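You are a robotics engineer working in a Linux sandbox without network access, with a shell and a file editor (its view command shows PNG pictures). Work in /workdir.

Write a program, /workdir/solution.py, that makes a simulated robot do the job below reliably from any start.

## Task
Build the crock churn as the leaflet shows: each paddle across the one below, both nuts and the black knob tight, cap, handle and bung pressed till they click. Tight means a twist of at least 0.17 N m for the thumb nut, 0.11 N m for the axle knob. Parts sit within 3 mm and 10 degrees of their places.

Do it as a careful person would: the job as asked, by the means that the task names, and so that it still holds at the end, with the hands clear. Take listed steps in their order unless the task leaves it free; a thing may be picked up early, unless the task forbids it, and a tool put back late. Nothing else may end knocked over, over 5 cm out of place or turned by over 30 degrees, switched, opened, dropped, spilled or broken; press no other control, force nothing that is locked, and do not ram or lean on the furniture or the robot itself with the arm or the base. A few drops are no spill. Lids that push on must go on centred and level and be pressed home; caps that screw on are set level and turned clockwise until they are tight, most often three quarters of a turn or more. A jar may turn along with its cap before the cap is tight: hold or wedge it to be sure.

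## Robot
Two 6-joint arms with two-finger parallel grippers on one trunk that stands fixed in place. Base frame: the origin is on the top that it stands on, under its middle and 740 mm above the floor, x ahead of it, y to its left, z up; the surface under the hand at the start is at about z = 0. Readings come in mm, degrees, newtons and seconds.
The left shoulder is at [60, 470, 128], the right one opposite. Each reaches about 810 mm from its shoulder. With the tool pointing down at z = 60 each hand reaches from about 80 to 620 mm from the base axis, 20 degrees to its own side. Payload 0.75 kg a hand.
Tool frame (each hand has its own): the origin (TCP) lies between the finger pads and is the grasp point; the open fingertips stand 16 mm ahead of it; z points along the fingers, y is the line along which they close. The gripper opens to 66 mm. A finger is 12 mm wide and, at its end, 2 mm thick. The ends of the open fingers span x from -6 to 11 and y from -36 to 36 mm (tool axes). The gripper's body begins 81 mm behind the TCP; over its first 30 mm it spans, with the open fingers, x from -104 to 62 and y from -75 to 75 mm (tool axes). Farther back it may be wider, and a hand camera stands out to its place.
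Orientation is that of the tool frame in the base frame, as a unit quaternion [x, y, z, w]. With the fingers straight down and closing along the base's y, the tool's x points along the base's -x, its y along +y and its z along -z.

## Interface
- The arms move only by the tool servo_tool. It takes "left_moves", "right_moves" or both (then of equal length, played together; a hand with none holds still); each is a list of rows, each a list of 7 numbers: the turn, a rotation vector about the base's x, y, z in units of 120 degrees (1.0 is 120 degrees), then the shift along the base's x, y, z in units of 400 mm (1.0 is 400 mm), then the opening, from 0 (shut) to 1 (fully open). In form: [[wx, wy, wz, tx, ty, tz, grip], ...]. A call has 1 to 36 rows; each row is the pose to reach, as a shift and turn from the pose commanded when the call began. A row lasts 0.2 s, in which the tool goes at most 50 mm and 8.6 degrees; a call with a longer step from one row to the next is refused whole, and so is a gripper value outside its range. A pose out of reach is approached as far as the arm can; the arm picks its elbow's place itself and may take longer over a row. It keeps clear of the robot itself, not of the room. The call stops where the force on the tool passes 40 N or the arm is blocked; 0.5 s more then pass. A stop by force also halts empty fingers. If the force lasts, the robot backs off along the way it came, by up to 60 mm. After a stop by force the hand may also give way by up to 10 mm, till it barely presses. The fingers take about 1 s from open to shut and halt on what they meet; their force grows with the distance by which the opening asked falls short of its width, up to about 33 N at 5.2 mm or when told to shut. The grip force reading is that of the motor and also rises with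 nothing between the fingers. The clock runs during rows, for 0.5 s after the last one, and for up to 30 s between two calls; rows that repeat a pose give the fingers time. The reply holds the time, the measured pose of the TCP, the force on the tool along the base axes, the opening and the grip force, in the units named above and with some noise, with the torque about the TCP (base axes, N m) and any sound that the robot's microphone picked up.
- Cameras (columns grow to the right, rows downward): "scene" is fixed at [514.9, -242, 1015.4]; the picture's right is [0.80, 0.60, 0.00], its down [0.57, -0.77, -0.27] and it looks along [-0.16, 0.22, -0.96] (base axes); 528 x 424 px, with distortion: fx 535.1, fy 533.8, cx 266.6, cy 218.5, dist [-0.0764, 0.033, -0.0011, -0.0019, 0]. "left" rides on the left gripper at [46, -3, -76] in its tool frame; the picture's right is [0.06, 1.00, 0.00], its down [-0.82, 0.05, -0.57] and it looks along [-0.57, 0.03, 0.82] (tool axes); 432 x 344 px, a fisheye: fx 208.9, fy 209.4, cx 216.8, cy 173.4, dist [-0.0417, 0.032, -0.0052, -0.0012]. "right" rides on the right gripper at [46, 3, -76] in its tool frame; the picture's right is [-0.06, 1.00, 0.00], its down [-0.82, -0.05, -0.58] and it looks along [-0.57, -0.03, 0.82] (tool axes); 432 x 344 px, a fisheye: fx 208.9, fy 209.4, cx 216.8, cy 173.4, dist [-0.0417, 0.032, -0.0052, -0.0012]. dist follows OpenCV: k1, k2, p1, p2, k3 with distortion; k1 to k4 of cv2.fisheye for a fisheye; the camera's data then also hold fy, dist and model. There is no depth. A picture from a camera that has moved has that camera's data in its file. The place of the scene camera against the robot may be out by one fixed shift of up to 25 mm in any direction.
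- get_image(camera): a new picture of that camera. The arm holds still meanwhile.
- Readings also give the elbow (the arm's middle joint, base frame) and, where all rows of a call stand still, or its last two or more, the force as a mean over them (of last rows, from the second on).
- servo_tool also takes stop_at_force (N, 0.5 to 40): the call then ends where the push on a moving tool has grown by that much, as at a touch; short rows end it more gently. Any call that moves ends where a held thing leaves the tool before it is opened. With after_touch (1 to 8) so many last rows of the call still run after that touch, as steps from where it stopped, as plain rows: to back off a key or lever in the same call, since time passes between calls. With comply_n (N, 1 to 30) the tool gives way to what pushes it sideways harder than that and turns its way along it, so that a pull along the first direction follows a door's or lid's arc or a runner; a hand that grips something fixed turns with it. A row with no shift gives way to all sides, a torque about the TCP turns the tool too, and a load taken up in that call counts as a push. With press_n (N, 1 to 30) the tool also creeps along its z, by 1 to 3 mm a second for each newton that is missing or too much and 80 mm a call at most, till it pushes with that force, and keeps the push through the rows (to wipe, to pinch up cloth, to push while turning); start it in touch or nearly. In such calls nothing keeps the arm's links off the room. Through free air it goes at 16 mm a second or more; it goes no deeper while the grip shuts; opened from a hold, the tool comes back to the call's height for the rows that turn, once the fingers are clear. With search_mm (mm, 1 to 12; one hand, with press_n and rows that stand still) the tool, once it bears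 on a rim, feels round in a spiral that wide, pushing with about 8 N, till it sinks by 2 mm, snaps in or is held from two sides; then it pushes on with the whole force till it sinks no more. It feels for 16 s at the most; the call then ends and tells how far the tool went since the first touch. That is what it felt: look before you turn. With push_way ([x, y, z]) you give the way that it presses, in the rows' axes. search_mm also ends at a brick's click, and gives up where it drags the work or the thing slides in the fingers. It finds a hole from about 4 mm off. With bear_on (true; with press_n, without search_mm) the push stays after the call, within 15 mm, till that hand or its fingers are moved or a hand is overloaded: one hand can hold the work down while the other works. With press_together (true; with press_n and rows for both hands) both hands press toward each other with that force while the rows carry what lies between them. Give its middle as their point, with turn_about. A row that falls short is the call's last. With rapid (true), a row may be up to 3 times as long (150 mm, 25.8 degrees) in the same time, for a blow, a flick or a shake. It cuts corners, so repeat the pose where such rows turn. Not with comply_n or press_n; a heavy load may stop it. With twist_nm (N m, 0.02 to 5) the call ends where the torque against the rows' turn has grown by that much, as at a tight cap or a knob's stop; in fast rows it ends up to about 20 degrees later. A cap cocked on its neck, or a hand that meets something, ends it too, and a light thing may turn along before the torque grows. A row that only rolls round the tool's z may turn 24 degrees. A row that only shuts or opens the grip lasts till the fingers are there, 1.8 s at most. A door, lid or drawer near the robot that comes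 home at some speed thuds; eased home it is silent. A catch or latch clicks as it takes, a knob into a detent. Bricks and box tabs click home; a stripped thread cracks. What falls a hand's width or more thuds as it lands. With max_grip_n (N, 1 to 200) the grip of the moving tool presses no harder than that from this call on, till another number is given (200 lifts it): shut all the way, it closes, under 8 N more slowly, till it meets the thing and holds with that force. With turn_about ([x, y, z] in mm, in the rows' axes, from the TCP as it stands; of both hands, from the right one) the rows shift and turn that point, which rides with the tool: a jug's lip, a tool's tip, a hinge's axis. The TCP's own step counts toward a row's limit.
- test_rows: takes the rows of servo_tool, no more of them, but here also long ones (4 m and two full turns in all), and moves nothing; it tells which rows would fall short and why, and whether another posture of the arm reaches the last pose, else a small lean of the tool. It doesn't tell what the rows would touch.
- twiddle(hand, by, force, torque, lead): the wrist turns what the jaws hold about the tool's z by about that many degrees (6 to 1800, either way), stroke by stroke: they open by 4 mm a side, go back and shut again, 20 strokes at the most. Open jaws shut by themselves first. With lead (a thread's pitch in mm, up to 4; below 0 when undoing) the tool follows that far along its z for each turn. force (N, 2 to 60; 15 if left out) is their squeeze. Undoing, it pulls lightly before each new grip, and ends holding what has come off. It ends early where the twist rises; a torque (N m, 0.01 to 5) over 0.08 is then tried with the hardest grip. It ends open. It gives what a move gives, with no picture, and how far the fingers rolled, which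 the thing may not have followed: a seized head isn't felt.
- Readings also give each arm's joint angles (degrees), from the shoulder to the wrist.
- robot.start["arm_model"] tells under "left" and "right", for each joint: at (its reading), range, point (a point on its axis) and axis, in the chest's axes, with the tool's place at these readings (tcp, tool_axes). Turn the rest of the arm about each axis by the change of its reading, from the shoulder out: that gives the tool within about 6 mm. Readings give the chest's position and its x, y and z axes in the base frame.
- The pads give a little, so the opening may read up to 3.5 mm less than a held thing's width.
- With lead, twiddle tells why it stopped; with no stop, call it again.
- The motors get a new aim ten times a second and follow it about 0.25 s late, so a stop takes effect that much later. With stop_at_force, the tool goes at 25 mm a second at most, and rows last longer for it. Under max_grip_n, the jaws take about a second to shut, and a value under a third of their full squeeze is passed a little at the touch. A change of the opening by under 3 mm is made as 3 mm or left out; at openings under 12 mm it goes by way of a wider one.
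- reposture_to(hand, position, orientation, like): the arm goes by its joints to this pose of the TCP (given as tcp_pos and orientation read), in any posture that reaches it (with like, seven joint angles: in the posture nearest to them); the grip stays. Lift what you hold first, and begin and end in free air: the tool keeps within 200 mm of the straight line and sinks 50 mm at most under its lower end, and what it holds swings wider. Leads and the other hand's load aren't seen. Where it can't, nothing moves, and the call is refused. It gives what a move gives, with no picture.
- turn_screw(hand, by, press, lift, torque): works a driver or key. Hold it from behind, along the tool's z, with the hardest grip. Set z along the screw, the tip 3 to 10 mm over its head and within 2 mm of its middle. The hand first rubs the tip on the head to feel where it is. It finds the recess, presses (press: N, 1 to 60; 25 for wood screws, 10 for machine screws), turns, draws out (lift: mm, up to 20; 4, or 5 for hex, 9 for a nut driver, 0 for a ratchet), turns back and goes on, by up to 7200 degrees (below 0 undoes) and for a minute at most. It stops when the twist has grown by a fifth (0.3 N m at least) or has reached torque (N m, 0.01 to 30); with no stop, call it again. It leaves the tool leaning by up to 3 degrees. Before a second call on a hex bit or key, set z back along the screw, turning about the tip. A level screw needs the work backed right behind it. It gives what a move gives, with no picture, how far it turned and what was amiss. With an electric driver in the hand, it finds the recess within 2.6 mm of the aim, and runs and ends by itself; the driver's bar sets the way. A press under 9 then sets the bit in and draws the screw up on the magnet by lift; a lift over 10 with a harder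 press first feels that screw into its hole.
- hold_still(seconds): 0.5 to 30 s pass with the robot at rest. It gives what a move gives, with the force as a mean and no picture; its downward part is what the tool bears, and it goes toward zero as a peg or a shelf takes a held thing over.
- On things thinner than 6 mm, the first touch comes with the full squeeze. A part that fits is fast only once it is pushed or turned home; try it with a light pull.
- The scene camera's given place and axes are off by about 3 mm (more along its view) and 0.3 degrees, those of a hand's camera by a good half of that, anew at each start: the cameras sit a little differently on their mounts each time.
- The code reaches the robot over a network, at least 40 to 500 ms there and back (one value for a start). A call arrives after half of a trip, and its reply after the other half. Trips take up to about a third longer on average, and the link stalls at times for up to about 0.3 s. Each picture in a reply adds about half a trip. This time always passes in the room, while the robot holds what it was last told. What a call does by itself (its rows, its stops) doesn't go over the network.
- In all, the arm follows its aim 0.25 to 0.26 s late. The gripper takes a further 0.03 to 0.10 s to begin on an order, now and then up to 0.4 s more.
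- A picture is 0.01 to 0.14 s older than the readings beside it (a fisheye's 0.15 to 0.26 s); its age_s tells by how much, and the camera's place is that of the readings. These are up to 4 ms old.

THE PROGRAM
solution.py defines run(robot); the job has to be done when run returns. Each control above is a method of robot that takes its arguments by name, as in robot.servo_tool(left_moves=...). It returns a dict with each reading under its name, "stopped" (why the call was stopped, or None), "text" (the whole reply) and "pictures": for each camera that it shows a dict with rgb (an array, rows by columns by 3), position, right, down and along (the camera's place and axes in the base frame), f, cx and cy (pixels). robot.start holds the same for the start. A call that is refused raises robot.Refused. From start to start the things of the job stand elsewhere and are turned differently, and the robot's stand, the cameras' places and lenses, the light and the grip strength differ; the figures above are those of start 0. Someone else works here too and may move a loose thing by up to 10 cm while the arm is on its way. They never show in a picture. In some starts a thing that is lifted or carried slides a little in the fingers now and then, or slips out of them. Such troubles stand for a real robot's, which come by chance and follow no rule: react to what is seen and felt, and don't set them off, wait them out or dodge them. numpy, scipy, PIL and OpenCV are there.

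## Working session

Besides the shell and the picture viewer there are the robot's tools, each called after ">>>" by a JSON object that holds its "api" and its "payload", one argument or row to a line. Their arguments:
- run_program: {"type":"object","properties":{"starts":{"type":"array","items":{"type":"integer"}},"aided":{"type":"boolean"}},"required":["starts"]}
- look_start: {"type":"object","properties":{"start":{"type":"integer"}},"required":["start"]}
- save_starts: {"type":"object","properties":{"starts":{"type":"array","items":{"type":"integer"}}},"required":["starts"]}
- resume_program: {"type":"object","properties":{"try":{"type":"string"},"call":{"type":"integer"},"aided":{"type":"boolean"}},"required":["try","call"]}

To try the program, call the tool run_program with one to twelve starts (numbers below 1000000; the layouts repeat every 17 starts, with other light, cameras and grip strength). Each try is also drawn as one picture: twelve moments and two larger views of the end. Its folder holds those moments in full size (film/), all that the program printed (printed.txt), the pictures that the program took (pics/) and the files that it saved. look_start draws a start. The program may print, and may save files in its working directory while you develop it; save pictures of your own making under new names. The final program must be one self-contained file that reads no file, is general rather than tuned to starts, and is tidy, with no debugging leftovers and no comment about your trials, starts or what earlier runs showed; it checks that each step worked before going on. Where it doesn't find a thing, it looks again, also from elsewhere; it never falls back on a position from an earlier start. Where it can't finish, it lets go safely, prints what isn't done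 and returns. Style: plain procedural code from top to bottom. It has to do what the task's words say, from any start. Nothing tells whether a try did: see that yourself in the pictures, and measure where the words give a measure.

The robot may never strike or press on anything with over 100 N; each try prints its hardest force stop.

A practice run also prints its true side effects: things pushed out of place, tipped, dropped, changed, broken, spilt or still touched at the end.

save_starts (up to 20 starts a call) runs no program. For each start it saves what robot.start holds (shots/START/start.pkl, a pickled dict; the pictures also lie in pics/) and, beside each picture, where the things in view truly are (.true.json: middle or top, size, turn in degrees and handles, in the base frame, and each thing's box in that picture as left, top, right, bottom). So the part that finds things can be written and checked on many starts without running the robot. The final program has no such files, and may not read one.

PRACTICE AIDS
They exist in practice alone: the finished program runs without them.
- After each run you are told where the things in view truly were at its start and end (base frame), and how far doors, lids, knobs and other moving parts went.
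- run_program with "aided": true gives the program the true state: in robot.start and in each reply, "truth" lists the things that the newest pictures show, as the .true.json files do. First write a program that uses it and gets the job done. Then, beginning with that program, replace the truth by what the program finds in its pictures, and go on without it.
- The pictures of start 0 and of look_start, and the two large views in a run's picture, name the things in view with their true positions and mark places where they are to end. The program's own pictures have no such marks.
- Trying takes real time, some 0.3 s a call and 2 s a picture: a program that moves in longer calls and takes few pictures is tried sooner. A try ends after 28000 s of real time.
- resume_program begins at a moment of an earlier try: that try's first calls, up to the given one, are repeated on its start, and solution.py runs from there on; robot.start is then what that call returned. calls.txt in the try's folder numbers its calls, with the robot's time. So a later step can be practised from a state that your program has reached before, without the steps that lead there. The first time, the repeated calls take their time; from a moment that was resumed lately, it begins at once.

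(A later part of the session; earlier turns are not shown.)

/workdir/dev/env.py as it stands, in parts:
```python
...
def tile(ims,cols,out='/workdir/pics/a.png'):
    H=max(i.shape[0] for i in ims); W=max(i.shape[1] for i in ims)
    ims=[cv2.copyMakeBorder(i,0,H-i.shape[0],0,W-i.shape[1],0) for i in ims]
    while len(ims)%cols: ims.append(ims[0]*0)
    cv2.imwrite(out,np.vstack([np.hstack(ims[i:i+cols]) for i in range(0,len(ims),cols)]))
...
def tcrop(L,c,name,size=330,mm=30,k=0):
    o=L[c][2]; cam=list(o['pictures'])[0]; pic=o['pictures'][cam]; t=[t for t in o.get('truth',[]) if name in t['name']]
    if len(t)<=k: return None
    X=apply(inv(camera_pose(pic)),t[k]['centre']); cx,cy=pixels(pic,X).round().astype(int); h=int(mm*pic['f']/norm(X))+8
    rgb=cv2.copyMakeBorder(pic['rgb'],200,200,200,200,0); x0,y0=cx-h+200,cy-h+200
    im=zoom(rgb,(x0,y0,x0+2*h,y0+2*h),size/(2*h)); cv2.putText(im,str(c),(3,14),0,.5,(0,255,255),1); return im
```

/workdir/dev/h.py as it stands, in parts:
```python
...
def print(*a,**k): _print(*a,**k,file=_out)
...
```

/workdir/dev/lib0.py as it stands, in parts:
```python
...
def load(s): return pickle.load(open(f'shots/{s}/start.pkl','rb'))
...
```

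```bash
cd /workdir; for s in 17 18 19 20 22 23 24 25; do echo "=== $s"; grep -E "^-----|Trouble:|Error|check|NOTHING|REFRESH" runs/022_start$s/trace.txt | sed -e 's/TRUTH.*//' | cut -c1-150 | awk '{printf "%s | ", $0} END {print ""}' | sed -e 's/  */ /g' -e 's/----- //g' | cut -c1-2500; done
```

```text
=== 17
0 shaft | 86.1 #43 check shaft 0.78 [ 0.3 -0.2 -0.5] [ 0.2 -0.1 3. ] | 1 paddle | 139.3 #69 check paddle 0.73 [-0.5 -0.5 -0.9] [0.3 0.1 1.2] | 2 paddle | 181.6 #90 check paddle 0.69 [ 1.5 -1. -1.3] [0.7 0.1 0.1] | 3 paddle | fetch(thing,job); job['how'](thing,job); check(thing,job); break | <run_path>.Trouble: the paddle does not go on | REFRESH paddle [([71.0, -155.0, 39.0], 78.0, 0, [32.0, 45.0]), ([183.0, -290.0, 17.0], 46.0, 0, [10.0, 23.0])] | REFRESH cap [([484.0, 131.0, 17.0], 46.0, 0, [10.0, 24.0])] | REFRESH knob [([578.0, 127.0, 16.0], 46.0, 0, [10.0, 22.0])] | REFRESH bung [([549.0, 198.0, 21.0], 46.0, 0, [10.0, 31.0])] | REFRESH pinion [([441.0, 86.0, 16.0], 46.0, 0, [10.0, 22.0])] | REFRESH nut [([491.0, 38.0, 16.0], 46.0, 0, [10.0, 22.0]), ([535.0, 82.0, 16.0], 46.0, 0, [10.0, 22.0])] | REFRESH handle [([620.0, 171.0, 35.0], 46.0, 0, [10.0, 60.0])] | REFRESH wheel [([456.0, 246.0, 21.0], 46.0, 0, [10.0, 32.0])] | REFRESH plate [([101.0, -120.0, 42.0], 46.0, 0, [22.0, 63.0])] | 3 paddle | 360.8 #174 check paddle 0.66 [ 0.2 0.3 -1.1] [ 0.1 -0.1 -0.6] | 4 paddle | 406.8 #197 check paddle 0.75 [0.1 0.4 0.5] [-0.1 0.1 -0.7] | 5 plate | 453.5 #221 check plate None | 6 nut | fetch(thing,job); job['how'](thing,job); check(thing,job); break | <run_path>.Trouble: the nut does not go on | REFRESH knob [([578.0, 127.0, 16.0], 46.0, 0, [10.0, 22.0])] | REFRESH bung [([549.0, 198.0, 21.0], 46.0, 0, [10.0, 31.0])] | REFRESH pinion [([441.0, 86.0, 16.0], 46.0, 0, [10.0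, 22.0])] | REFRESH nut [([422.0, 148.0, 16.0], 23.0, 0, [10.0, 22.0]), ([535.0, 82.0, 16.0], 46.0, 0, [10.0, 22.0])] | REFRESH handle [([620.0, 171.0, 35.0], 46.0, 0, [10.0, 60.0])] | REFRESH wheel [([456.0, 246.0, 21.0], 46.0, 0, [10.0, 32.0])] | REFRESH cap [([484.0, 131.0, 17.0], 46.0, 0, [10.0, 24.0])] | 6 nut | fetch(thing,job); job['how'](thing,job); check(thing,job); break | <run_path>.Trouble: the nut does not go on | REFRESH knob [([578.0, 127.0, 16.0], 46.0, 0, [10.0, 22.0])] | REFRESH bung [([549.0, 198.0, 21.0], 46.0, 0, [10.0, 31.0])] | REFRESH pinion [([441.0, 86.0, 16.0], 46.0, 0, [10.0, 22.0])] | REFRESH nut [([421.0, 148.0, 16.0], 21.0, 0, [10.0, 22.0]), ([535.0, 82.0, 16.0], 46.0, 0, [10.0, 22.0])] | REFRESH handle [([620.0, 171.0, 35.0], 46.0, 0, [10.0, 60.0])] | REFRESH wheel [([456.0, 246.0, 21.0], 46.0, 0, [10.0, 32.0])] | REFRESH cap [([484.0, 131.0, 17.0], 46.0, 0, [10.0, 24.0])] | 7 nut | fetch(thing,job); job['how'](thing,job); check(thing,job); break | <run_path>.Tro
=== 18
0 shaft | 60.0 #36 check shaft 0.73 [ 0.4 -0.5 -0.6] [-0. -0.2 3.5] | 1 paddle | fetch(thing,job); job['how'](thing,job); check(thing,job); break | <run_path>.Trouble: the paddle is not where it was | REFRESH bung [([159.0, 202.0, 21.0], 135.0, 0, [10.0, 31.0])] | REFRESH pinion [([269.0, 92.0, 16.0], 135.0, 0, [10.0, 22.0])] | REFRESH cap [([225.0, 136.0, 17.0], 135.0, 0, [10.0, 24.0])] | REFRESH paddle [([598.0, -216.0, 17.0], 135.0, 0, [10.0, 23.0]), ([491.0, -69.0, 17.0], 141.0, 0, [10.0, 23.0]), ([641.0, -172.0, 17.0], 135.0, 0, [10 | REFRESH plate [([470.0, -251.0, 42.0], 135.0, 0, [22.0, 63.0])] | REFRESH knob [([230.0, 230.0, 16.0], 135.0, 0, [10.0, 22.0])] | REFRESH handle [([187.0, 272.0, 35.0], 135.0, 0, [10.0, 60.0])] | REFRESH nut [([318.0, 141.0, 16.0], 135.0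, 0, [10.0, 22.0]), ([274.0, 185.0, 16.0], 135.0, 0, [10.0, 22.0])] | REFRESH wheel [([110.0, 110.0, 21.0], 135.0, 0, [10.0, 32.0])] | 1 paddle | 138.0 #81 check paddle 0.79 [-0. -0.5 -0.8] [ 0. 0.1 -0.2] | 2 paddle | 205.4 #119 check paddle 0.70 [-3. -0.3 -0.7] [-0. -0.3 -3.1] | 3 paddle | 282.7 #161 check paddle 0.67 [ 0.1 0.2 -0.9] [ 0.4 0.3 -0.2] | 4 paddle | 351.9 #200 check paddle 0.78 [-1. -0.7 -1. ] [-0.9 0.1 -1. ] | 5 plate | 385.6 #221 check plate None | 6 nut | fetch(thing,job); job['how'](thing,job); check(thing,job); break | <run_path>.Trouble: the nut slipped out of the fingers | travel ? TypeError('<lambda>() takes 3 positional arguments but 4 were given') | REFRESH bung [([159.0, 202.0, 21.0], 135.0, 0, [10.0, 31.0])] | REFRESH pinion [([269.0, 92.0, 16.0], 135.0, 0, [10.0, 22.0])] | REFRESH cap [([225.0, 136.0, 17.0], 135.0, 0, [10.0, 24.0])] | REFRESH knob [([230.0, 230.0, 16.0], 135.0, 0, [10.0, 22.0])] | REFRESH handle [([187.0, 272.0, 35.0], 135.0, 0, [10.0, 60.0])] | REFRESH nut [([139.0, 26.0, 16.0], 98.0, 0, [10.0, 22.0]), ([274.0, 185.0, 16.0], 135.0, 0, [10.0, 22.0])] | REFRESH wheel [([110.0, 110.0, 21.0], 135.0, 0, [10.0, 32.0])] | 6 nut | fetch(thing,job); job['how'](thing,job); check(thing,job); break | <run_path>.Trouble: the nut does not go on | REFRESH bung [([159.0, 202.0, 21.0], 135.0, 0, [10.0, 31.0])] | REFRESH pinion [([269.0, 92.0, 16.0], 135.0, 0, [10.0, 22.0])] | REFRESH cap [([225.0, 136.0, 17.0], 135.0, 0, [10.0, 24.0])] | REFRESH knob [([230.0, 230.0, 16.0], 135.0, 0, [10.0, 22.0])] | REFRESH handle [([187.0, 272.0, 35.0], 135.0, 0, [10.0, 60.0])] | REFRESH nut [([140.0, 33.0, 16.0], -8.0, 0, [10.0, 22.0]), ([274.0, 185.0, 16.0], 135.0, 0, [10.0
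=== 19
0 shaft | 63.1 #37 check shaft 0.62 [ 0.1 -0.6 1.1] [-0.2 0. 4.8] | 1 paddle | 103.8 #59 check paddle 0.77 [ 1. -0.8 -0.6] [0.8 0.2 0.1] | 2 paddle | 194.2 #107 check paddle 0.60 [ 0.1 -0.6 -0.9] [-0.2 -0.1 0.1] | 3 paddle | 262.4 #144 check paddle 0.62 [-0.5 1.1 -1.4] [0.2 0.1 0.8] | 4 paddle | 333.1 #183 check paddle 0.66 [-1.9 -0.2 -2. ] [-0.5 -0.1 0.5] | 5 plate | 369.1 #204 check plate None | 6 nut | 603.5 #369 check nut 0.77 [-1.1 0.1 2.2] [ 1. 1. 105.] | 7 nut | 819.7 #525 check nut 0.84 [1.5 1. 1.1] [-1.2 -0. 15. ] | 8 pinion | 888.1 #564 check pinion 0.81 [ 0.5 1. -1.7] [ 0. 0. -0.4] | 9 cap | 991.0 #621 check cap 0.52 [-1.6 -0.8 5.1] [ 0.2 -0. -0. ] | 10 wheel | 1071.0 #665 check wheel 0.65 [ 0. -0.2 0.5] [-0.1 0.4 1.4] | 11 knob | fetch(thing,job); job['how'](thing,job); check(thing,job); break | <run_path>.Trouble: the knob is not on its thread | REFRESH bung [([161.0, 202.0, 21.0], 134.0, 0, [10.0, 31.0])] | REFRESH handle [([190.0, 273.0, 35.0], 134.0, 0, [10.0, 60.0])] | 12 handle | fetch(thing,job); job['how'](thing,job); check(thing,job); break | <run_path>.Trouble: the handle does not go on | REFRESH bung [([161.0, 202.0, 21.0], 134.0, 0, [10.0, 31.0])] | REFRESH handle [([416.0, -180.0, 35.0], 90.0, 0, [10.0, 60.0])] | 12 handle | fetch(thing,job); job['how'](thing,job); check(thing,job); break | <run_path>.Trouble: the handle does not go on | REFRESH bung [([161.0, 203.0, 21.0], 134.0, 0, [10.0, 31.0])] | REFRESH handle [([417.0, -180.0, 35.0], 90.0, 0, [10.0, 60.0])] | 13 bung | 1639.4 #991 check bung 0.55 [-0.1 0.5 2.6] [ 0.1 0. -0. ] | 
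=== 20
0 shaft | 58.7 #37 check shaft 0.67 [ 0.3 -0.2 -0.2] [-0.1 -0.1 4.9] | 1 paddle | 95.9 #58 check paddle 0.80 [ 0.1 -0.8 -2.1] [0.1 0.1 0.8] | 2 paddle | 162.2 #96 check paddle 0.60 [ 0.5 -0.3 -0.9] [-0.4 0.1 1.7] | 3 paddle | 227.2 #134 check paddle 0.68 [-0.3 0.4 -1. ] [ 0.7 -0.1 0.1] | 4 paddle | fetch(thing,job); job['how'](thing,job); check(thing,job); break | <run_path>.Trouble: the paddle is not where it was | REFRESH nut [([313.0, 145.0, 16.0], 134.0, 0, [10.0, 22.0]), ([269.0, 189.0, 16.0], 134.0, 0, [10.0, 22.0])] | REFRESH wheel [([104.0, 115.0, 21.0], 134.0, 0, [10.0, 32.0])] | REFRESH knob [([225.0, 234.0, 16.0], 134.0, 0, [10.0, 22.0])] | REFRESH cap [([219.0, 140.0, 17.0], 134.0, 0, [10.0, 24.0])] | REFRESH paddle [([585.0, -206.0, 17.0], 135.0, 0, [10.0, 23.0])] | REFRESH handle [([183.0, 277.0, 35.0], 134.0, 0, [10.0, 60.0])] | REFRESH plate [([461.0, -249.0, 42.0], 135.0, 0, [22.0, 63.0])] | REFRESH pinion [([263.0, 96.0, 16.0], 134.0, 0, [10.0, 22.0])] | REFRESH bung [([154.0, 207.0, 21.0], 134.0, 0, [10.0, 31.0])] | 4 paddle | 307.9 #181 check paddle 0.74 [-1.1 -0.6 -0.8] [-0.8 0.2 -1.5] | 5 plate | 340.4 #202 check plate None | 6 nut | fetch(thing,job); job['how'](thing,job); check(thing,job); break | <run_path>.Trouble: the nut does not go on | REFRESH nut [([135.0, 38.0, 16.0], 156.0, 0, [10.0, 22.0]), ([269.0, 189.0, 16.0], 134.0, 0, [10.0, 22.0])] | REFRESH wheel [([104.0, 115.0, 21.0], 134.0, 0, [10.0, 32.0])] | REFRESH knob [([225.0, 234.0, 16.0], 134.0, 0, [10.0, 22.0])] | REFRESH cap [([219.0, 140.0, 17.0], 134.0, 0, [10.0, 24.0])] | REFRESH handle [([183.0, 277.0, 35.0], 134.0, 0, [10.0, 60.0])] | REFRESH pinion [([263.0, 96.0, 16.0], 134.0, 0, [10.0, 22.0])] | REFRESH bung [([154.0, 207.0, 21.0], 134.0, 0, [10.0, 31.0])] | 6 nut | 650.9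 #412 check nut 0.80 [0.1 0.4 2.2] [ 0.6 -0.2 45. ] | 7 nut | 870.1 #587 check nut 0.75 [1.1 0.2 1.5] [-2. -1.7 29.8] | 8 pinion | 958.1 #638 check pinion 0.84 [-0.1 0.4 -1. ] [-0.1 0.1 -0.1] | 9 cap | 1055.5 #696 check cap 0.56 [-1.5 0.6 0.7] [-0.2 -0.2 -0. ] | 10 wheel | roll ? TypeError('_roll() takes 3 positional arguments but 4 were given') | roll ? TypeError('_roll() takes 3 positional arguments but 4 were given') | 1131.2 #741 check wheel 0.77 [ 0.3 -0.2 0.3] [-0.5 0.6 -0.8] | 11 knob | 1341.0 #881 check knob 0.63 [ 0.1 -0.1 2.1] [-3.7 0.2 30. ] | 12 handle | 1415.4 #925 check handle 0.69 [-0. 0.3 2.6] [ 0.5 -0.3 -0. ] | 13 bung | fetch(thing,job); job['how'](thing,job); check(thing,job);
=== 22
0 shaft | 59.7 #36 check shaft 0.74 [ 0.2 -0.3 -0.8] [-0.3 -0.1 7.6] | 1 paddle | 96.7 #57 check paddle 0.78 [-0.3 -0.8 -2.1] [-0.1 0. -1.9] | 2 paddle | 165.3 #96 check paddle 0.51 [ 0.3 -0.2 -0.4] [-0.3 0. -1.4] | 3 paddle | 232.5 #133 check paddle 0.70 [ 0. 1.8 -0. ] [-0. 0.3 1.6] | 4 paddle | 295.4 #169 check paddle 0.69 [-3. -0.1 -0.1] [-0.8 -0.3 1.1] | 5 plate | 329.8 #190 check plate None | 6 nut | fetch(thing,job); job['how'](thing,job); check(thing,job); break | <run_path>.Trouble: the nut slipped out of the fingers | travel ? TypeError('<lambda>() takes 3 positional arguments but 4 were given') | REFRESH bung [([159.0, 202.0, 21.0], 135.0, 0, [10.0, 31.0])] | REFRESH nut [([153.0, 87.0, 16.0], 108.0, 0, [10.0, 22.0]), ([274.0, 185.0, 16.0], 135.0, 0, [10.0, 22.0])] | REFRESH pinion [([269.0, 92.0, 16.0], 135.0, 0, [10.0, 22.0])] | REFRESH knob [([230.0, 230.0, 16.0], 135.0, 0, [10.0, 22.0])] | REFRESH cap [([225.0, 136.0, 17.0], 135.0, 0, [10.0, 24.0])] | REFRESH handle [([187.0, 272.0, 35.0], 135.0, 0, [10.0, 60.0])] | REFRESH wheel [([110.0, 110.0, 21.0], 135.0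, 0, [10.0, 32.0])] | 6 nut | fetch(thing,job); job['how'](thing,job); check(thing,job); break | <run_path>.Trouble: the nut is not on its thread | REFRESH bung [([159.0, 202.0, 21.0], 135.0, 0, [10.0, 31.0])] | REFRESH nut [([274.0, 185.0, 16.0], 135.0, 0, [10.0, 22.0])] | REFRESH pinion [([269.0, 92.0, 16.0], 135.0, 0, [10.0, 22.0])] | REFRESH knob [([230.0, 230.0, 16.0], 135.0, 0, [10.0, 22.0])] | REFRESH cap [([225.0, 136.0, 17.0], 135.0, 0, [10.0, 24.0])] | REFRESH handle [([187.0, 272.0, 35.0], 135.0, 0, [10.0, 60.0])] | REFRESH wheel [([110.0, 110.0, 21.0], 135.0, 0, [10.0, 32.0])] | 7 nut | 727.9 #449 check nut 0.79 [0.6 0. 1. ] [-0.7 -0.5 15. ] | 8 pinion | fetch(thing,job); job['how'](thing,job); check(thing,job); break | <run_path>.Trouble: no hand can bring the pinion to its place | REFRESH bung [([159.0, 202.0, 21.0], 135.0, 0, [10.0, 31.0])] | REFRESH pinion [([269.0, 92.0, 16.0], 135.0, 0, [10.0, 22.0])] | REFRESH knob [([230.0, 230.0, 16.0], 135.0, 0, [10.0, 22.0])] | REFRESH cap [([225.0, 136.0, 17.0], 135.0, 0, [10.0, 24.0])] | REFRESH handle [([187.0, 272.0, 35.0], 135.0, 0, [10.0, 60.0])] | REFRESH wheel [([110.0, 110.0, 21.0], 135.0, 0, [10.0, 32.0])] | 8 pinion | fetch(thing,job); job['how'](thing,job); check(thing,job); break | <run_path>.Trouble: no hand can bring the pinion to its place | REFRESH bung [([159.0, 202.0, 21.0], 135.0, 0, [10.0, 31.0])] | REFRESH pini
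=== 23
0 shaft | 63.8 #37 check shaft 0.75 [ 0.5 -0.1 0.1] [ 0.1 -0.3 4.4] | 1 paddle | 132.6 #74 check paddle 0.76 [-0.2 0.3 -1.5] [-0.1 0. 0.1] | 2 paddle | 203.9 #112 check paddle 0.64 [-0.1 0.2 -1.5] [-0.4 -0.1 0.8] | 3 paddle | 273.1 #149 check paddle 0.62 [-0.7 0.1 -0.7] [ 0.2 -0.1 0.1] | 4 paddle | 346.0 #188 check paddle 0.69 [-1.6 -0.6 -1.3] [-0.6 0.1 -0.3] | 5 plate | 388.2 #212 check plate None | 6 nut | fetch(thing,job); job['how'](thing,job); check(thing,job); break | <run_path>.Trouble: the nut does not go on | REFRESH cap [([225.0, 136.0, 17.0], 135.0, 0, [10.0, 24.0])] | REFRESH handle [([187.0, 272.0, 35.0], 135.0, 0, [10.0, 60.0])] | REFRESH pinion [([269.0, 92.0, 16.0], 135.0, 0, [10.0, 22.0])] | REFRESH nut [([142.0, 30.0, 16.0], -8.0, 0, [10.0, 22.0]), ([274.0, 185.0, 16.0], 135.0, 0, [10.0, 22.0])] | REFRESH wheel [([110.0, 110.0, 21.0], 135.0, 0, [10.0, 32.0])] | REFRESH bung [([159.0, 202.0, 21.0], 135.0, 0, [10.0, 31.0])] | REFRESH knob [([230.0, 230.0, 16.0], 135.0, 0, [10.0, 22.0])] | 6 nut | 715.4 #430 check nut 0.80 [ 0.5 -1.4 2.1] [ 0.8 -0.8 -150. ] | 7 nut | fetch(thing,job); job['how'](thing,job); check(thing,job); break | <run_path>.Trouble: the nut is not on its thread | REFRESH cap [([225.0, 136.0, 17.0], 135.0, 0, [10.0, 24.0])] | REFRESH handle [([187.0, 272.0, 35.0], 135.0, 0, [10.0, 60.0])] | REFRESH pinion [([269.0, 92.0, 16.0], 135.0, 0, [10.0, 22.0])] | REFRESH wheel [([110.0, 110.0, 21.0], 135.0, 0, [10.0, 32.0])] | REFRESH bung [([159.0, 202.0, 21.0], 135.0, 0, [10.0, 31.0])] | REFRESH knob [([230.0, 230.0, 16.0], 135.0, 0, [10.0, 22.0])] | 8 pinion | fetch(thing,job); job['how'](thing,job); check(thing,job); break | <run_path>.Trouble: the pinion does not go on | REFRESH cap [([225.0, 136.0, 17.0], 135.0, 0, [10.0, 24.0])] | REFRESH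 handle [([187.0, 272.0, 35.0], 135.0, 0, [10.0, 60.0])] | REFRESH pinion [([144.0, 31.0, 16.0], 119.0, 0, [10.0, 22.0])] | REFRESH wheel [([110.0, 110.0, 21.0], 135.0, 0, [10.0, 32.0])] | REFRESH bung [([159.0, 202.0, 21.0], 135.0, 0, [10.0, 31.0])] | REFRESH knob [([230.0, 230.0, 16.0], 135.0, 0, [10.0, 22.0])] | 8 pinion | fetch(thing,job); job['how'](thing,job); check(thing,job); break | <run_path>.Trouble: the pinion does not go on | REFRESH cap [([225.0, 136.0, 17.0], 135.0, 0, [10.0, 24.0])] | REFRESH handle [([187.0, 272.0, 35.0], 135.0, 0, [10.0, 60.0])] | REFRESH pinion [([145.0, 30.0, 16.0], 107.0, 0, [10.0, 22.0])] | REFRESH wheel [([110.0, 110.0, 21.0], 135.0, 0, [10.0, 32.0])] 
=== 24
0 shaft | 74.6 #38 check shaft 0.73 [-0.2 -0.4 -1. ] [0.1 0.2 3.6] | 1 paddle | 119.2 #60 check paddle 0.78 [ 0.2 -0.3 -1.6] [0. 0. 0.2] | 2 paddle | 194.0 #96 check paddle 0.58 [-2.1 -1.2 -0.1] [-0.1 -0.3 -0.7] | 3 paddle | 272.5 #134 check paddle 0.43 [-0.6 0.7 2.3] [-0.1 0.1 0.9] | 4 paddle | 347.0 #171 check paddle 0.45 [ 0.3 -1.9 0.5] [0. 0.2 1.4] | 5 plate | 387.4 #192 check plate None | 6 nut | 646.4 #351 check nut 0.76 [-0.4 0.1 2.7] [ 1.4 0.6 75. ] | 7 nut | 866.9 #494 check nut 0.72 [1.2 1. 1.1] [0. 0.6 0. ] | 8 pinion | fetch(thing,job); job['how'](thing,job); check(thing,job); break | <run_path>.Trouble: no hand can bring the pinion to its place | REFRESH cap [([221.0, 133.0, 17.0], 135.0, 0, [10.0, 24.0])] | REFRESH handle [([183.0, 269.0, 35.0], 135.0, 0, [10.0, 60.0])] | REFRESH bung [([155.0, 198.0, 21.0], 135.0, 0, [10.0, 31.0])] | REFRESH knob [([226.0, 227.0, 16.0], 135.0, 0, [10.0, 22.0])] | REFRESH wheel [([106.0, 106.0, 21.0], 135.0, 0, [10.0, 32.0])] | REFRESH pinion [([266.0, 90.0, 16.0], 135.0, 0, [10.0, 22.0])] | 8 pinion | fetch(thing,job); job['how'](thing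,job); check(thing,job); break | <run_path>.Trouble: no hand can bring the pinion to its place | REFRESH cap [([221.0, 133.0, 17.0], 135.0, 0, [10.0, 24.0])] | REFRESH handle [([183.0, 269.0, 35.0], 135.0, 0, [10.0, 60.0])] | REFRESH bung [([155.0, 198.0, 21.0], 135.0, 0, [10.0, 31.0])] | REFRESH knob [([226.0, 227.0, 16.0], 135.0, 0, [10.0, 22.0])] | REFRESH wheel [([106.0, 106.0, 21.0], 135.0, 0, [10.0, 32.0])] | REFRESH pinion [([266.0, 90.0, 16.0], 135.0, 0, [10.0, 22.0])] | 9 cap | 997.3 #561 check cap 0.60 [-2.4 0.2 4.9] [-0. -0.2 -0. ] | 10 wheel | 1085.8 #604 check wheel 0.71 [ 0.2 -0.1 0.5] [-0.5 0.6 -0.7] | 11 knob | fetch(thing,job); job['how'](thing,job); check(thing,job); break | <run_path>.Trouble: the knob is not on its thread | REFRESH handle [([183.0, 269.0, 35.0], 135.0, 0, [10.0, 60.0])] | REFRESH bung [([155.0, 198.0, 21.0], 135.0, 0, [10.0, 31.0])] | REFRESH pinion [([266.0, 90.0, 16.0], 135.0, 0, [10.0, 22.0])] | 12 handle | fetch(thing,job); job['how'](thing,job); check(thing,job); break | <run_path>.Trouble: the handle does not click | REFRESH bung [([155.0, 199.0, 21.0], 135.0, 0, [10.0, 31.0])] | REFRESH pinion [([266.0, 90.0, 16.0], 135.0, 0, [10.0, 22.0])] | 13 bung | 1567.0 #860 check bung 0.67 [1.1 2.3 2. ] [-0.2 -0.1 0.5] | 
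=== 25
0 shaft | 59.6 #37 check shaft 0.65 [ 0.3 -0.1 1.6] [ 0.1 -0.3 2.5] | 1 paddle | 96.5 #59 check paddle 0.78 [-0.4 -0.2 -2.2] [-0.1 0.1 -0.4] | 2 paddle | 161.6 #97 check paddle 0.59 [-1.7 -0.8 -0.2] [-0.1 -0.2 1. ] | 3 paddle | 230.3 #136 check paddle 0.74 [0.7 0.1 0. ] [ 0.3 -0.3 0.4] | 4 paddle | 295.0 #174 check paddle 0.65 [-1. -1.5 -1.9] [-0.4 0.2 -0.4] | 5 plate | 327.6 #195 check plate None | 6 nut | 548.5 #361 check nut 0.80 [-0.1 -0.7 2.5] [ 0.9 1.1 105. ] | 7 nut | fetch(thing,job); job['how'](thing,job); check(thing,job); break | <run_path>.Trouble: the nut is not on its thread | REFRESH bung [([159.0, 201.0, 21.0], 135.0, 0, [10.0, 31.0])] | REFRESH knob [([230.0, 230.0, 16.0], 135.0, 0, [10.0, 22.0])] | REFRESH pinion [([269.0, 92.0, 16.0], 135.0, 0, [10.0, 22.0])] | REFRESH wheel [([110.0, 109.0, 21.0], 135.0, 0, [10.0, 32.0])] | REFRESH handle [([188.0, 272.0, 35.0], 135.0, 0, [10.0, 60.0])] | REFRESH cap [([225.0, 136.0, 17.0], 135.0, 0, [10.0, 24.0])] | 8 pinion | 813.5 #547 check pinion 0.82 [ 0.6 -0.4 -2.4] [0.1 0.1 0.2] | 9 cap | 909.4 #604 check cap 0.59 [-0.3 0.4 1.7] [-0.1 -0.4 -0. ] | 10 wheel | 984.5 #647 check wheel 0.66 [-0.2 -0.2 0.1] [-0.2 -0.4 0.5] | 11 knob | fetch(thing,job); job['how'](thing,job); check(thing,job); break | <run_path>.Trouble: the knob does not go on | REFRESH bung [([159.0, 201.0, 21.0], 135.0, 0, [10.0, 31.0])] | REFRESH handle [([188.0, 272.0, 35.0], 135.0, 0, [10.0, 60.0])] | REFRESH knob [([130.0, 46.0, 16.0], 155.0, 0, [10.0, 22.0])] | 11 knob | fetch(thing,job); job['how'](thing,job); check(thing,job); break | <run_path>.Trouble: the knob does not go on | REFRESH bung [([159.0, 201.0, 21.0], 135.0, 0, [10.0, 31.0])] | REFRESH handle [([188.0, 272.0, 35.0], 135.0, 0, [10.0, 60.0])] | REFRESH knob [([131.0, 43.0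, 16.0], 138.0, 0, [10.0, 22.0])] | 12 handle | fetch(thing,job); job['how'](thing,job); check(thing,job); break | <run_path>.Trouble: the handle does not go on | REFRESH bung [([159.0, 202.0, 21.0], 135.0, 0, [10.0, 31.0])] | REFRESH handle [([394.0, -206.0, 35.0], 90.0, 0, [10.0, 60.0])] | REFRESH knob [([131.0, 44.0, 16.0], 138.0, 0, [10.0, 22.0])] | 12 handle | fetch(thing,job); job['how'](thing,job); check(thing,job); break | <run_path>.Trouble: the handle does not go on | REFRESH bung [([160.0, 202.0, 21.0], 135.0, 0, [10.0, 31.0])] | REFRESH handle [([435.0, -166.0, 35.0], 76.0, 0, [10.0, 60.0])] | REFRESH knob [([131.0, 44.0, 16.0], 138.0, 0, [10.0, 22.0])] | 13 bung | 1590.1 #997 check b
```

```bash
cd /workdir; cat show; cat > sum <<'EOF'
#!/usr/bin/env python
import sys,glob,re
for d in sorted(glob.glob('/workdir/runs/%s_start*'%sys.argv[1]),key=lambda d:int(d.split('start')[1])):
    t=0; out=[]; job=''
    for l in open(d+'/trace.txt'):
        m=re.match(r'\s*([\d.]+) #(\d+) ',l)
        if m: t=float(m[1]); c=m[2]
        if l.startswith('-----'): job=l.split()[1]
        if re.match(r'(<run_path>\.Trouble|\w*Error|TROUBLE|NOTHING)',l): out.append('[%s @%d] %s'%(job,t,l.strip().replace('<run_path>.Trouble: ','').replace('TROUBLE ','').replace('the ','')[:70]))
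    print(d.split('/')[-1],'t=%d:'%t,'; '.join(out))
EOF
chmod +x sum; ./sum 022; for s in 17 18 19 20 22 23 24 25; do echo "== $s"; grep -E "touch nut|-----.*nut" runs/022_start$s/trace.txt | sed -e 's/.*touch nut//' -e 's/(entry.*//' | tr '\n' ';' | sed -e 's/ -> /:/g' | cut -c1-900; echo; done
```

```text
#!/bin/sh
# show RUN FROM TO : compact trace
grep -v "^ *File\|~~\|\^\^\|Traceback\|^    \|^$\|CHECKPOINT" runs/$1/trace.txt | awk -v a="$2" -v b="$3" '{t=$1+0; if(t>0) T=t; if(T>=a && T<=b) print}' | cut -c1-${4:-170}
022_start17 t=1654: [3 @290] paddle does not go on; [6 @582] nut does not go on; [6 @704] nut does not go on; [7 @824] nut does not go on; [11 @1440] knob is not on its thread; [12 @1558] handle does not click; [13 @1641] bung does not click
022_start18 t=1428: [1 @66] paddle is not where it was; [6 @439] nut slipped out of fingers; [6 @539] nut does not go on; [11 @1201] knob is not on its thread; [12 @1311] handle does not click; [13 @1419] bung does not click
022_start19 t=1646: [11 @1272] knob is not on its thread; [12 @1411] handle does not go on; [12 @1520] handle does not go on
022_start20 t=1502: [4 @237] paddle is not where it was; [6 @457] nut does not go on; [13 @1491] bung does not click
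022_start22 t=1482: [6 @384] nut slipped out of fingers; [6 @553] nut is not on its thread; [8 @727] no hand can bring pinion to its place; [8 @739] no hand can bring pinion to its place; [11 @1080] knob does not go on
022_start23 t=1916: [6 @514] nut does not go on; [7 @781] nut is not on its thread; [8 @931] pinion does not go on; [8 @1067] pinion does not go on; [9 @1195] cap does not click; [11 @1531] knob is not on its thread; [12 @1692] handle does not go on; [12 @1797] handle does not go on; [13 @1904] bung does not click
022_start24 t=1574: [8 @866] no hand can bring pinion to its place; [8 @880] no hand can bring pinion to its place; [11 @1317] knob is not on its thread; [12 @1446] handle does not click
022_start25 t=1596: [7 @736] nut is not on its thread; [11 @1114] knob does not go on; [11 @1240] knob does not go on; [12 @1385] handle does not go on; [12 @1479] handle does not go on
== 17
----- 6 nut; 0 3:5.8 ; 0 0:5.9 ; 0 0:6.0 ; 1.1 0:6.0 ; -1.1 0:5.7 ; 0 1.1:5.4 ; 0 -1.1:5.4 ; 0 0:5.5 ; 2 0:5.5 ; -2 0:8.9 ;----- 6 nut; 0 3:5.1 ; 0 0:5.3 ; 0 0:5.3 ; 1.1 0:5.6 ; -1.1 0:5.6 ; 0 1.1:8.6 ; 0 -1.1:5.8 ; 0 0:5.6 ; 2 0:5.9 ; -2 0:9.3 ;----- 7 nut; 0 3:5.4 ; 0 0:5.6 ; 0 0:9.1 ; 1.1 0:9.1 ; -1.1 0:8.8 ; 0 1.1:5.5 ; 0 -1.1:8.9 ; 0 0:9.1 ; 2 0:6.3 ; -2 0:9.5 ;----- 7 nut; 0 3:9.2 ; 0 0:8.9 ; 0 0:9.0 ; 1.1 0:5.9 ;

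== 18
----- 6 nut;----- 6 nut; 0 3:5.8 ; 0 0:6.1 ; 0 0:5.8 ; 1.1 0:5.8 ; -1.1 0:9.3 ; 0 1.1:6.2 ; 0 -1.1:6.1 ; 0 0:5.9 ; 2 0:5.7 ; -2 0:9.1 ;----- 7 nut; 0 3:8.3 ; 0 0:8.7 ; 0 0:8.8 ; 1.1 0:5.7 ;

== 19
----- 6 nut; 0 3:8.7 ; 0 0:5.4 ;----- 7 nut; 0 3:9.3 ; 0 0:6.2 ;

== 20
----- 6 nut; 0 3:6.3 ; 0 0:5.9 ; 0 0:5.6 ; 1.1 0:5.8 ; -1.1 0:6.2 ; 0 1.1:6.2 ; 0 -1.1:6.1 ; 0 0:6.6 ; 2 0:6.6 ; -2 0:7.0 ;----- 6 nut; 0 3:9.6 ; 0 0:6.4 ;----- 7 nut; 0 3:8.6 ; 0 0:6.1 ;

== 22
----- 6 nut;----- 6 nut; 0 3:9.0 ; 0 0:6.2 ;----- 7 nut; 0 3:8.9 ; 0 0:6.0 ;

== 23
----- 6 nut; 0 3:5.9 ; 0 0:6.1 ; 0 0:6.1 ; 1.1 0:5.9 ; -1.1 0:5.6 ; 0 1.1:5.5 ; 0 -1.1:9.1 ; 0 0:6.3 ; 2 0:6.4 ; -2 0:9.4 ;----- 6 nut; 0 3:9.1 ; 0 0:6.2 ;----- 7 nut; 0 3:8.7 ; 0 0:5.5 ;

== 24
----- 6 nut; 0 3:9.8 ; 0 0:6.6 ;----- 7 nut; 0 3:8.5 ; 0 0:5.3 ;

== 25
----- 6 nut; 0 3:9.1 ; 0 0:6.0 ;----- 7 nut; 0 3:9.2 ; 0 0:6.4 ;
```

```bash
cd /workdir; ./show 022_start18 385 445 | grep -v REFRESH; echo; ./show 022_start22 352 386 | grep -v REFRESH
```

```text
 385.6 #220 travel right miss [ 2.8 -3.1  6.4]
 385.6 #221 see_landmark 0.84 [323.1 -58.7 134.8   8.4]
 385.6 #221 see_built crock 0.71 [0.5 0.1 -0.1 | tilt 0.0 -0.0 yaw -0.0]
 385.6 #221 see_turn shaft 0.54 [-0.2 0.1 7.4 | tilt -0.1 0.0 yaw 6.4] TRUTH shaft [0. 0.] yaw 4 tilt 0 z [  8. 116.]
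 385.6 #221 check plate None TRUTH plate [0. 0.] yaw 0 tilt 0 z [ 85. 126.]
----- 6 nut
 393.8 #224 travel right miss [-1.3  0.6  5.5]
 398.2 #226 travel left miss [ 0.2  2.5 -4.7]
 398.2 #227 see_lying nut True 0.84 [145.3 -141.0 0.0 | tilt 0.0 0.0 yaw 0.2]
 402.1 #229 dip h 15.0 at 16.0 err -0.05 0.33 -> tool [141.6 -141.0 34.0 | tilt -1.8 0.1 yaw -0.3] Fz 2 
 402.1 #229 settle askew [ 0.  -0.4  0. ]
 402.1 #230 see_lying nut True 0.64 [144.1 -140.5 0.0 | tilt 0.0 0.0 yaw 0.2]
 402.1 #230 settle askew [-0.1 -0.1  0. ]
 404.5 #231 dip h 0.0 at -0.2 err 0.58 -0.54 -> tool [144.7 -140.0 17.8 | tilt 0.0 0.2 yaw 0.2] Fz 2 
 405.7 #232 set_jaws 0.0 -> 23.8 
 407.9 #233 go left miss [ 0.2 -0.9 -1.8] F [-0.6, -0.3, -3.2] [143.8 -141.5 28.5 | tilt -0.3 0.3 yaw 0.3] 
 407.9 #234 see_held nut 0.79 [ 0.03  0.13 17.99] rot [ 0.5  0.8 -0. ] gap 23.8
 411.3 #235 travel left miss [-3.4  0.2 -2.4]
 411.3 #236 see_held nut 0.75 [ 0.2   0.05 17.52] rot [-0.4  0.6 -0. ] gap 23.8
 413.1 #237 go left miss [-0.2 -0.6 -0.6] F [-1.6, 3.5, 0.1] [191.7 66.7 3.4 | tilt -0.0 0.2 yaw -29.9] 
 415.1 #238 go left miss [-0.1  0.2  5. ] F [0.8, -2.1, 8.1] [191.8 67.6 2.0 | tilt -0.0 -0.1 yaw -29.7] 
 416.1 #239 set_jaws 38.5 -> 38.9 
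 418.5 #240 go left miss [-1.1  0.6  2.3] F [0.8, -0.1, -3.2]  
 424.2 #242 travel left miss [-1.6 -0.2  3.7]
 430.7 #244 travel right miss [ 1.8 -1.7 -9.1]
 430.7 #245 see_lying nut True 0.83 [189.6 69.4 0.0 | tilt 0.0 0.0 yaw -29.8]
 434.4 #247 dip h 15.0 at 17.1 err 0.80 0.80 -> tool [190.9 67.8 35.1 | tilt 1.1 -1.3 yaw 165.2] Fz -0 
 434.4 #247 settle askew [0.1 0.1 0. ]
 434.4 #248 see_lying nut True 0.83 [189.2 70.2 0.0 | tilt 0.0 0.0 yaw -29.8]
 434.4 #248 settle askew [ 0.2 -0.  -0. ]
 436.8 #249 dip h 0.0 at 2.2 err 0.12 0.26 -> tool [189.4 70.0 20.2 | tilt 0.4 0.1 yaw 165.2] Fz 1 
 438.3 #250 dip h 0.0 at -1.5 err -0.70 0.07 -> tool [189.7 70.3 16.5 | tilt 0.1 0.3 yaw 165.2] Fz 0 
 439.5 #251 set_jaws 0.0 -> 22.2 
<run_path>.Trouble: the nut slipped out of the fingers
LAST ['stopped in row 6 (right hand): the held thing left the tool; the commanded pose is now the measured one']
TRUTH nut [190.2  68.6] yaw -37 tilt 0 z [ 0. 12.]; nut [ 207.2 -139.3] yaw 0 tilt 0 z [ 0. 12.]
 443.0 #254 set_jaws 34.5 -> 35.0 

 352.1 #202 go left miss [-0.2  0.5  0.1] F [2.1, -3.4, -1.5] [145.1 -139.3 30.0 | tilt -0.1 0.2 yaw -0.8] 
 352.1 #203 see_held nut 0.77 [-0.28  0.11 18.31] rot [0.6 0.4 0.2] gap 23.8
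 355.3 #204 travel left miss [-0.4  2.3 -0.7]
 355.3 #205 see_held nut 0.75 [-0.21  0.11 18.03] rot [-0.2  0.4  0.3] gap 23.8
 357.4 #206 go left miss [ 0.3  0.1 -2.5] F [-0.2, -0.5, 0.0] [189.2 63.0 1.5 | tilt -0.0 0.1 yaw -30.5] 
 359.1 #207 go left miss [-0.8  0.7  4.2] F [-0.8, 3.2, 4.9] [188.0 63.6 1.2 | tilt 0.2 -0.1 yaw -30.3] 
 360.5 #208 set_jaws 38.5 -> 38.7 
 362.7 #209 go left miss [-2.2  0.8  1.1] F [0.0, -3.0, -0.6]  
 368.4 #211 travel left miss [-2.3 -1.4  3.8]
 374.9 #213 travel right miss [ -1.7  -0.8 -10.1]
 374.9 #214 see_lying nut True 0.72 [187.5 63.6 0.0 | tilt 0.0 0.0 yaw -30.5]
 378.7 #216 dip h 15.0 at 11.9 err 1.75 0.61 -> tool [187.2 62.7 29.9 | tilt 0.9 -0.4 yaw 164.2] Fz -1 
 378.7 #216 settle askew [ 0.5  0.4 -0. ]
 378.7 #217 see_lying nut True 0.75 [187.0 64.3 0.0 | tilt 0.0 0.0 yaw -30.6]
 378.7 #217 settle askew [ 0.6  0.3 -0. ]
 380.9 #218 dip h 0.0 at -1.0 err -0.11 0.14 -> tool [187.0 64.5 17.0 | tilt 0.3 0.8 yaw 164.4] Fz 1 
 382.2 #219 set_jaws 0.0 -> 22.1 
 384.4 #220 go right miss [-0.9 -3.8  1.7] F [1.4, 12.3, -0.3] [186.2 60.2 32.6 | tilt 0.2 1.2 yaw -30.8] 
 384.4 #221 see_held nut 0.82 [-1.91 -0.32 17.33] rot [  -1.1   -1.1 -165. ] gap 22.1
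<run_path>.Trouble: the nut slipped out of the fingers
LAST ['heard: thud', 'stopped in row 9 (right hand): the held thing left the tool; the commanded pose is now the measured one']
TRUTH nut [223.4  15.6] yaw -27 tilt 0 z [ 0. 12.]; nut [ 207.2 -139.3] yaw 0 tilt 0 z [ 0. 12.]
```

```bash
cd /workdir; for s in 17 18 19 20 22 23 24 25; do echo "== $s: $(awk '/^-----/{j=$3} /dip h 0.0/{d=$0} /set_jaws 0.0/{g=$6; getline; if ($3=="go" || $0~/Trouble/) {split(d,a,"tool"); split(a[2],b," "); printf "%s %s %s z%s; ", j,substr($4,1,1),g,b[3]}}' runs/022_start$s/trace.txt)"; done
```

```text
== 17: shaft l 9.2 z92.4; paddle r 22.3 z18.3; paddle r 22.5 z18.7; paddle r 22.3 z18.0; paddle r 22.3 z40.1; paddle r 22.5 z18.2; plate r 24.6 z40.3; nut l 23.7 z19.1; nut l 23.7 z19.2; nut l 22.1 z18.2; nut l 22.1 z17.2; nut l 22.1 z16.7; pinion l 27.1 z18.9; cap l 16.8 z16.1; wheel l 21.4 z25.9; knob l 23.2 z21.6; knob l 23.0 z16.6; handle l 16.1 z42.7; handle l 15.4 z42.6; bung l 22.3 z29.3; 
== 18: shaft r 9.1 z95.3; paddle r 22.7 z18.8; paddle r 22.6 z41.0; paddle r 22.7 z19.5; paddle r 22.6 z40.7; paddle r 22.7 z18.9; paddle r 22.6 z38.3; paddle r 22.7 z20.8; paddle r 22.4 z38.6; plate r 24.6 z40.0; nut l 23.8 z17.8; nut r 22.2 z18.9; nut l 22.2 z18.4; pinion l 26.9 z18.7; pinion r 27.0 z16.7; cap l 16.6 z18.3; cap r 17.0 z19.0; wheel l 20.3 z25.1; wheel r 20.0 z24.0; knob l 23.2 z17.8; knob r 23.8 z16.6; handle l 14.7 z40.8; handle r 14.7 z39.9; bung l 22.6 z27.9; bung r 22.6 z27.4; 
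== 19: shaft r 9.0 z95.5; paddle r 22.7 z17.9; paddle r 22.7 z19.9; paddle r 22.3 z41.3; paddle r 22.7 z21.2; paddle r 22.3 z40.4; paddle r 22.7 z20.2; paddle r 22.3 z40.0; plate r 24.8 z40.7; nut l 23.8 z17.7; nut r 22.0 z18.3; nut l 23.8 z16.4; pinion l 27.0 z18.4; pinion r 27.0 z18.6; cap l 16.6 z17.7; cap r 16.9 z16.8; wheel l 20.2 z26.9; wheel r 20.9 z27.8; knob l 23.0 z19.1; knob r 23.0 z18.7; handle l 14.8 z41.3; handle r 15.5 z42.7; handle r 14.8 z41.6; bung l 22.3 z27.0; bung r 22.3 z27.3; 
== 20: shaft r 9.3 z92.8; paddle r 22.8 z18.1; paddle r 22.8 z19.7; paddle r 22.5 z39.3; paddle r 22.8 z19.4; paddle r 22.5 z40.2; paddle r 22.8 z18.9; paddle r 22.5 z41.2; plate r 24.6 z40.0; nut l 24.0 z18.4; nut r 24.0 z19.2; nut r 24.0 z16.9; nut l 24.0 z16.8; pinion l 27.0 z19.8; pinion r 27.0 z18.7; cap l 16.5 z18.8; cap r 17.1 z19.5; wheel l 20.1 z25.7; wheel r 20.1 z27.6; knob l 23.1 z17.6; knob r 23.4 z17.9; handle l 15.0 z42.0; handle r 15.0 z41.6; bung l 22.5 z28.6; 
== 22: shaft r 9.1 z95.1; paddle r 22.8 z18.3; paddle r 22.8 z19.8; paddle r 22.4 z41.3; paddle r 22.8 z19.6; paddle r 22.5 z40.8; paddle r 22.8 z21.3; paddle r 22.4 z40.6; plate r 24.8 z40.9; nut l 23.8 z18.1; nut r 22.1 z17.0; nut l 23.8 z16.5; nut r 22.2 z19.0; nut l 22.1 z18.7; cap l 16.4 z18.7; cap r 16.6 z17.6; wheel l 20.3 z24.2; wheel r 20.8 z24.7; knob l 23.1 z19.2; knob r 23.9 z19.0; knob r 23.9 z16.3; handle l 15.3 z43.2; handle r 14.8 z41.6; bung l 22.4 z28.6; bung r 22.4 z28.7; 
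== 23: shaft r 9.1 z91.3; paddle r 22.8 z19.9; paddle r 22.4 z39.8; paddle r 22.8 z21.6; paddle r 22.4 z38.8; paddle r 22.8 z19.9; paddle r 22.4 z38.9; paddle r 22.8 z18.5; paddle r 22.4 z41.3; plate r 24.8 z39.1; nut l 23.8 z19.1; nut r 22.0 z18.1; nut r 22.0 z18.2; nut l 22.0 z18.5; pinion l 26.9 z18.7; pinion r 26.9 z18.5; pinion r 26.9 z18.0; cap l 16.4 z17.1; cap r 16.4 z18.5; wheel l 20.6 z25.9; wheel r 20.6 z25.5; knob l 23.1 z18.2; knob r 23.1 z18.8; handle l 14.7 z41.7; handle r 15.4 z41.6; handle r 14.7 z40.4; bung l 22.4 z28.8; 
== 24: shaft r 9.1 z95.3; paddle r 22.8 z22.4; paddle r 22.8 z21.2; paddle r 22.4 z39.4; paddle r 23.0 z20.1; paddle r 22.6 z41.1; paddle r 22.8 z20.6; paddle r 22.4 z40.2; plate r 24.9 z38.6; nut l 23.9 z18.4; nut r 22.4 z18.4; nut l 22.4 z17.5; cap l 16.5 z18.4; cap r 16.3 z18.5; wheel l 21.7 z26.9; wheel r 20.1 z27.7; knob l 23.2 z17.8; knob r 23.8 z19.4; handle l 14.6 z40.8; handle r 15.8 z42.0; bung l 22.4 z28.0; bung r 22.4 z29.0; 
== 25: shaft r 9.0 z93.0; paddle r 22.7 z17.6; paddle r 22.7 z20.2; paddle r 22.4 z41.4; paddle r 22.7 z18.8; paddle r 22.4 z41.0; paddle r 22.7 z20.4; paddle r 22.4 z40.6; plate r 25.0 z38.3; nut l 23.7 z17.8; nut r 22.1 z18.4; nut l 22.4 z18.1; pinion l 26.9 z18.2; pinion r 26.9 z16.7; cap l 16.3 z17.7; cap r 17.0 z17.8; wheel l 19.8 z25.6; wheel r 19.8 z24.6; knob l 23.0 z18.1; knob r 24.0 z19.4; knob r 23.0 z17.9; handle l 14.7 z40.7; handle r 15.0 z41.2; handle r 14.7 z40.8; bung l 22.4 z28.9; bung r 22.4 z27.7; 
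```

```bash
cd /workdir; cat dev/env.py; ls runs/022_start18 runs/022_start18/pics | head -20; head -3 runs/022_start18/calls.txt
```

```text
import pickle,glob,sys,json,time
for _f in sorted(glob.glob('/workdir/src/*.py')): exec(compile(open(_f).read(),_f,'exec'))
np.set_printoptions(suppress=True,precision=2,linewidth=200)
def loadrun(run):
    L=pickle.load(open(f'/workdir/runs/{run}/log.pkl','rb')); out=[]; last=None
    for i,(n,k,o) in enumerate(L):
        if 'left_tcp_pos' in o: last=o
        if n=='get_image':
            v=as_view(o['pictures'][k['camera']]); v.update(hand=k['camera'],reply=last,truth=o.get('truth'),call=i); out.append(v)
    return L,out
def zoom(rgb,box,sc):
    x0,y0,x1,y1=box
    return cv2.resize(rgb[y0:y1,x0:x1],None,fx=sc,fy=sc,interpolation=cv2.INTER_CUBIC)[...,::-1].copy()
def overlay(v,items,size=440,half=None,label=''):
    uvs=[seen_edges(v,it[0],it[1],it[2] if len(it)>2 else ())[1] for it in items]; uv=np.vstack(uvs)
    if len(uv)==0: uv=np.array([[216.,172]])
    c=(uv.min(0)+uv.max(0))/2; H,W=v['rgb'].shape[:2]; h=int(half or min(np.ptp(uv,axis=0).max()/2+10,H/2))
    x0=int(np.clip(c[0]-h,0,W-2*h)); y0=int(np.clip(c[1]-h,0,H-2*h)); sc=size/(2*h)
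    im=zoom(v['rgb'],(x0,y0,x0+2*h,y0+2*h),sc)
    for u,col in zip(uvs,[(0,255,0),(255,0,255),(255,255,0),(0,0,255)]*9):
        for a,b in u: cv2.circle(im,(int(round((a-x0+.5)*sc-.5)),int(round((b-y0+.5)*sc-.5))),1,col,-1)
    cv2.putText(im,label,(3,14),0,.5,(0,255,255),1)
    return im
def tile(ims,cols,out='/workdir/pics/a.png'):
    H=max(i.shape[0] for i in ims); W=max(i.shape[1] for i in ims)
    ims=[cv2.copyMakeBorder(i,0,H-i.shape[0],0,W-i.shape[1],0) for i in ims]
    while len(ims)%cols: ims.append(ims[0]*0)
    cv2.imwrite(out,np.vstack([np.hstack(ims[i:i+cols]) for i in range(0,len(ims),cols)]))
def tr(truth,name): return [t for t in truth if name in t['name']]
def tpose(t): return flat(t['centre'][0],t['centre'][1],t['foot_top_z'][0],np.radians(t['yaw']))
def bundle(make,par,free,items,reaches=(2.5,2,1.5,1.2,1.2),verbose=True):
    """items: [view,T,spread,prior]; fits dims and poses"""
    global shaded
    par=dict(par); par0=dict(par); real=shaded
    for reach in reaches:
        A=np.eye(len(free))*.3; b=np.array([par0[k]-par[k] for k in free])*.3; keep=[]
        for it in items:
            v,T,spread,prior=it
            eye=inv(T)[:3,3]; rec=[]
            def sh(s,P,e): rec.append(real(s,P,e)); return rec[-1]
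            shaded=sh; E=outline(make(par),eye); shaded=lambda s,P,e: rec[0]
            uv=pixels(v,apply(T,E[:,:3])); al=pixels(v,apply(T,E[:,:3]+.1*E[:,3:]))-uv; n=al[:,::-1]*(1,-1)/(np.linalg.norm(al,axis=1)[:,None]+1e-12)
            Jp=np.column_stack([((pixels(v,apply(T,outline(make({**par,k:par[k]+1e-6}),eye)[:,:3]))-uv)*n).sum(1)/1e-6 for k in free])
            shaded=real
            J=np.column_stack([((pixels(v,apply(nudged(T,d),E[:,:3]))-uv)*n).sum(1)/1e-3 for d in np.eye(6)*1e-3])
            ok=sample(v['clear'],uv,cv2.INTER_NEAREST)>0
            off,st=nearest_edges(v,uv,n,reach); w=ok*np.clip((st-5)/25,0,1)/(1+(off/(.3*reach))**2)/.25
            K=np.diag(1/np.square(spread)); H=J.T@(J*w[:,None])+K; g=J.T@(w*off)+K@apart(T,prior); X=J.T@(Jp*w[:,None])
            A+=Jp.T@(Jp*w[:,None])-X.T@np.linalg.solve(H,X); b+=Jp.T@(w*off)-X.T@np.linalg.solve(H,g); keep.append((H,g,X))
        d=np.linalg.solve(A,b)
        for k,x in zip(free,d): par[k]+=x
        for it,(H,g,X) in zip(items,keep): it[1]=nudged(it[1],np.linalg.solve(H,g-X@d))
    if verbose: print(' '.join('%s=%.2f(%.2f)'%(k,par[k],s) for k,s in zip(free,np.sqrt(np.diag(inv(A))))))
    return par
def loadfits(run):
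    L=pickle.load(open(f'/workdir/runs/{run}/log.pkl','rb')); F=pickle.load(open(f'/workdir/runs/{run}/fits.pkl','rb')); out=[]; views={}
    for f in F:
        if not f['name'] or not f['cam']: continue
        c=f['call']
        while f['cam'] not in L[c][2].get('pictures',{}): c-=1
        if c not in views:
            v=as_view(L[c][2]['pictures'][f['cam']]); v['clear']=np.unpackbits(f['clear'])[:v['clear'].size].reshape(v['clear'].shape); v['truth']=L[c][2].get('truth'); views[c]=v
        f['view']=views[c]; f['run']=run; f['others']=[(SHAPES[n],U) for n,U in f['others'] if n]; out.append(f)
    return L,out
def showfits(F,cols=5,size=380,half=None):
    tile([overlay(f['view'],[(SHAPES[f['name']],f['T'],f['others'])],size,half,'#%d %s %.2f'%(f['call'],f['name'],f['score'])) for f in F],cols)
def tcrop(L,c,name,size=330,mm=30,k=0):
    o=L[c][2]; cam=list(o['pictures'])[0]; pic=o['pictures'][cam]; t=[t for t in o.get('truth',[]) if name in t['name']]
    if len(t)<=k: return None
    X=apply(inv(camera_pose(pic)),t[k]['centre']); cx,cy=pixels(pic,X).round().astype(int); h=int(mm*pic['f']/norm(X))+8
    rgb=cv2.copyMakeBorder(pic['rgb'],200,200,200,200,0); x0,y0=cx-h+200,cy-h+200
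    im=zoom(rgb,(x0,y0,x0+2*h,y0+2*h),size/(2*h)); cv2.putText(im,str(c),(3,14),0,.5,(0,255,255),1); return im
runs/022_start18:
calls.txt
film
film.png
fits.pkl
log.pkl
pics
printed.txt
solution.py
trace.txt

runs/022_start18/pics:
000_left.json
000_left.png
000_right.json
000_right.png
000_scene.json
000_scene.png
007_scene.json
007_scene.png
1 0.8 s reposture_to
2 4.2 s servo_tool
3 5.8 s servo_tool
```

```bash
cd /workdir; cat > dev/t.py <<'EOF'
exec(open('/workdir/dev/env.py').read())
ims=[]
for run,cs in (('022_start18',(230,234,248,253)),('022_start22',(203,217,221)),('022_start20',(215,))):
    L=pickle.load(open(f'runs/{run}/log.pkl','rb'))
    for c in cs:
        while L[c][0]!='get_image': c-=1
        for k in (0,):
            im=tcrop(L,c,'nut',400,22,k)
            if im is not None: ims.append(im)
tile(ims,4)
EOF
python dev/t.py
```

```text
(no output)
```

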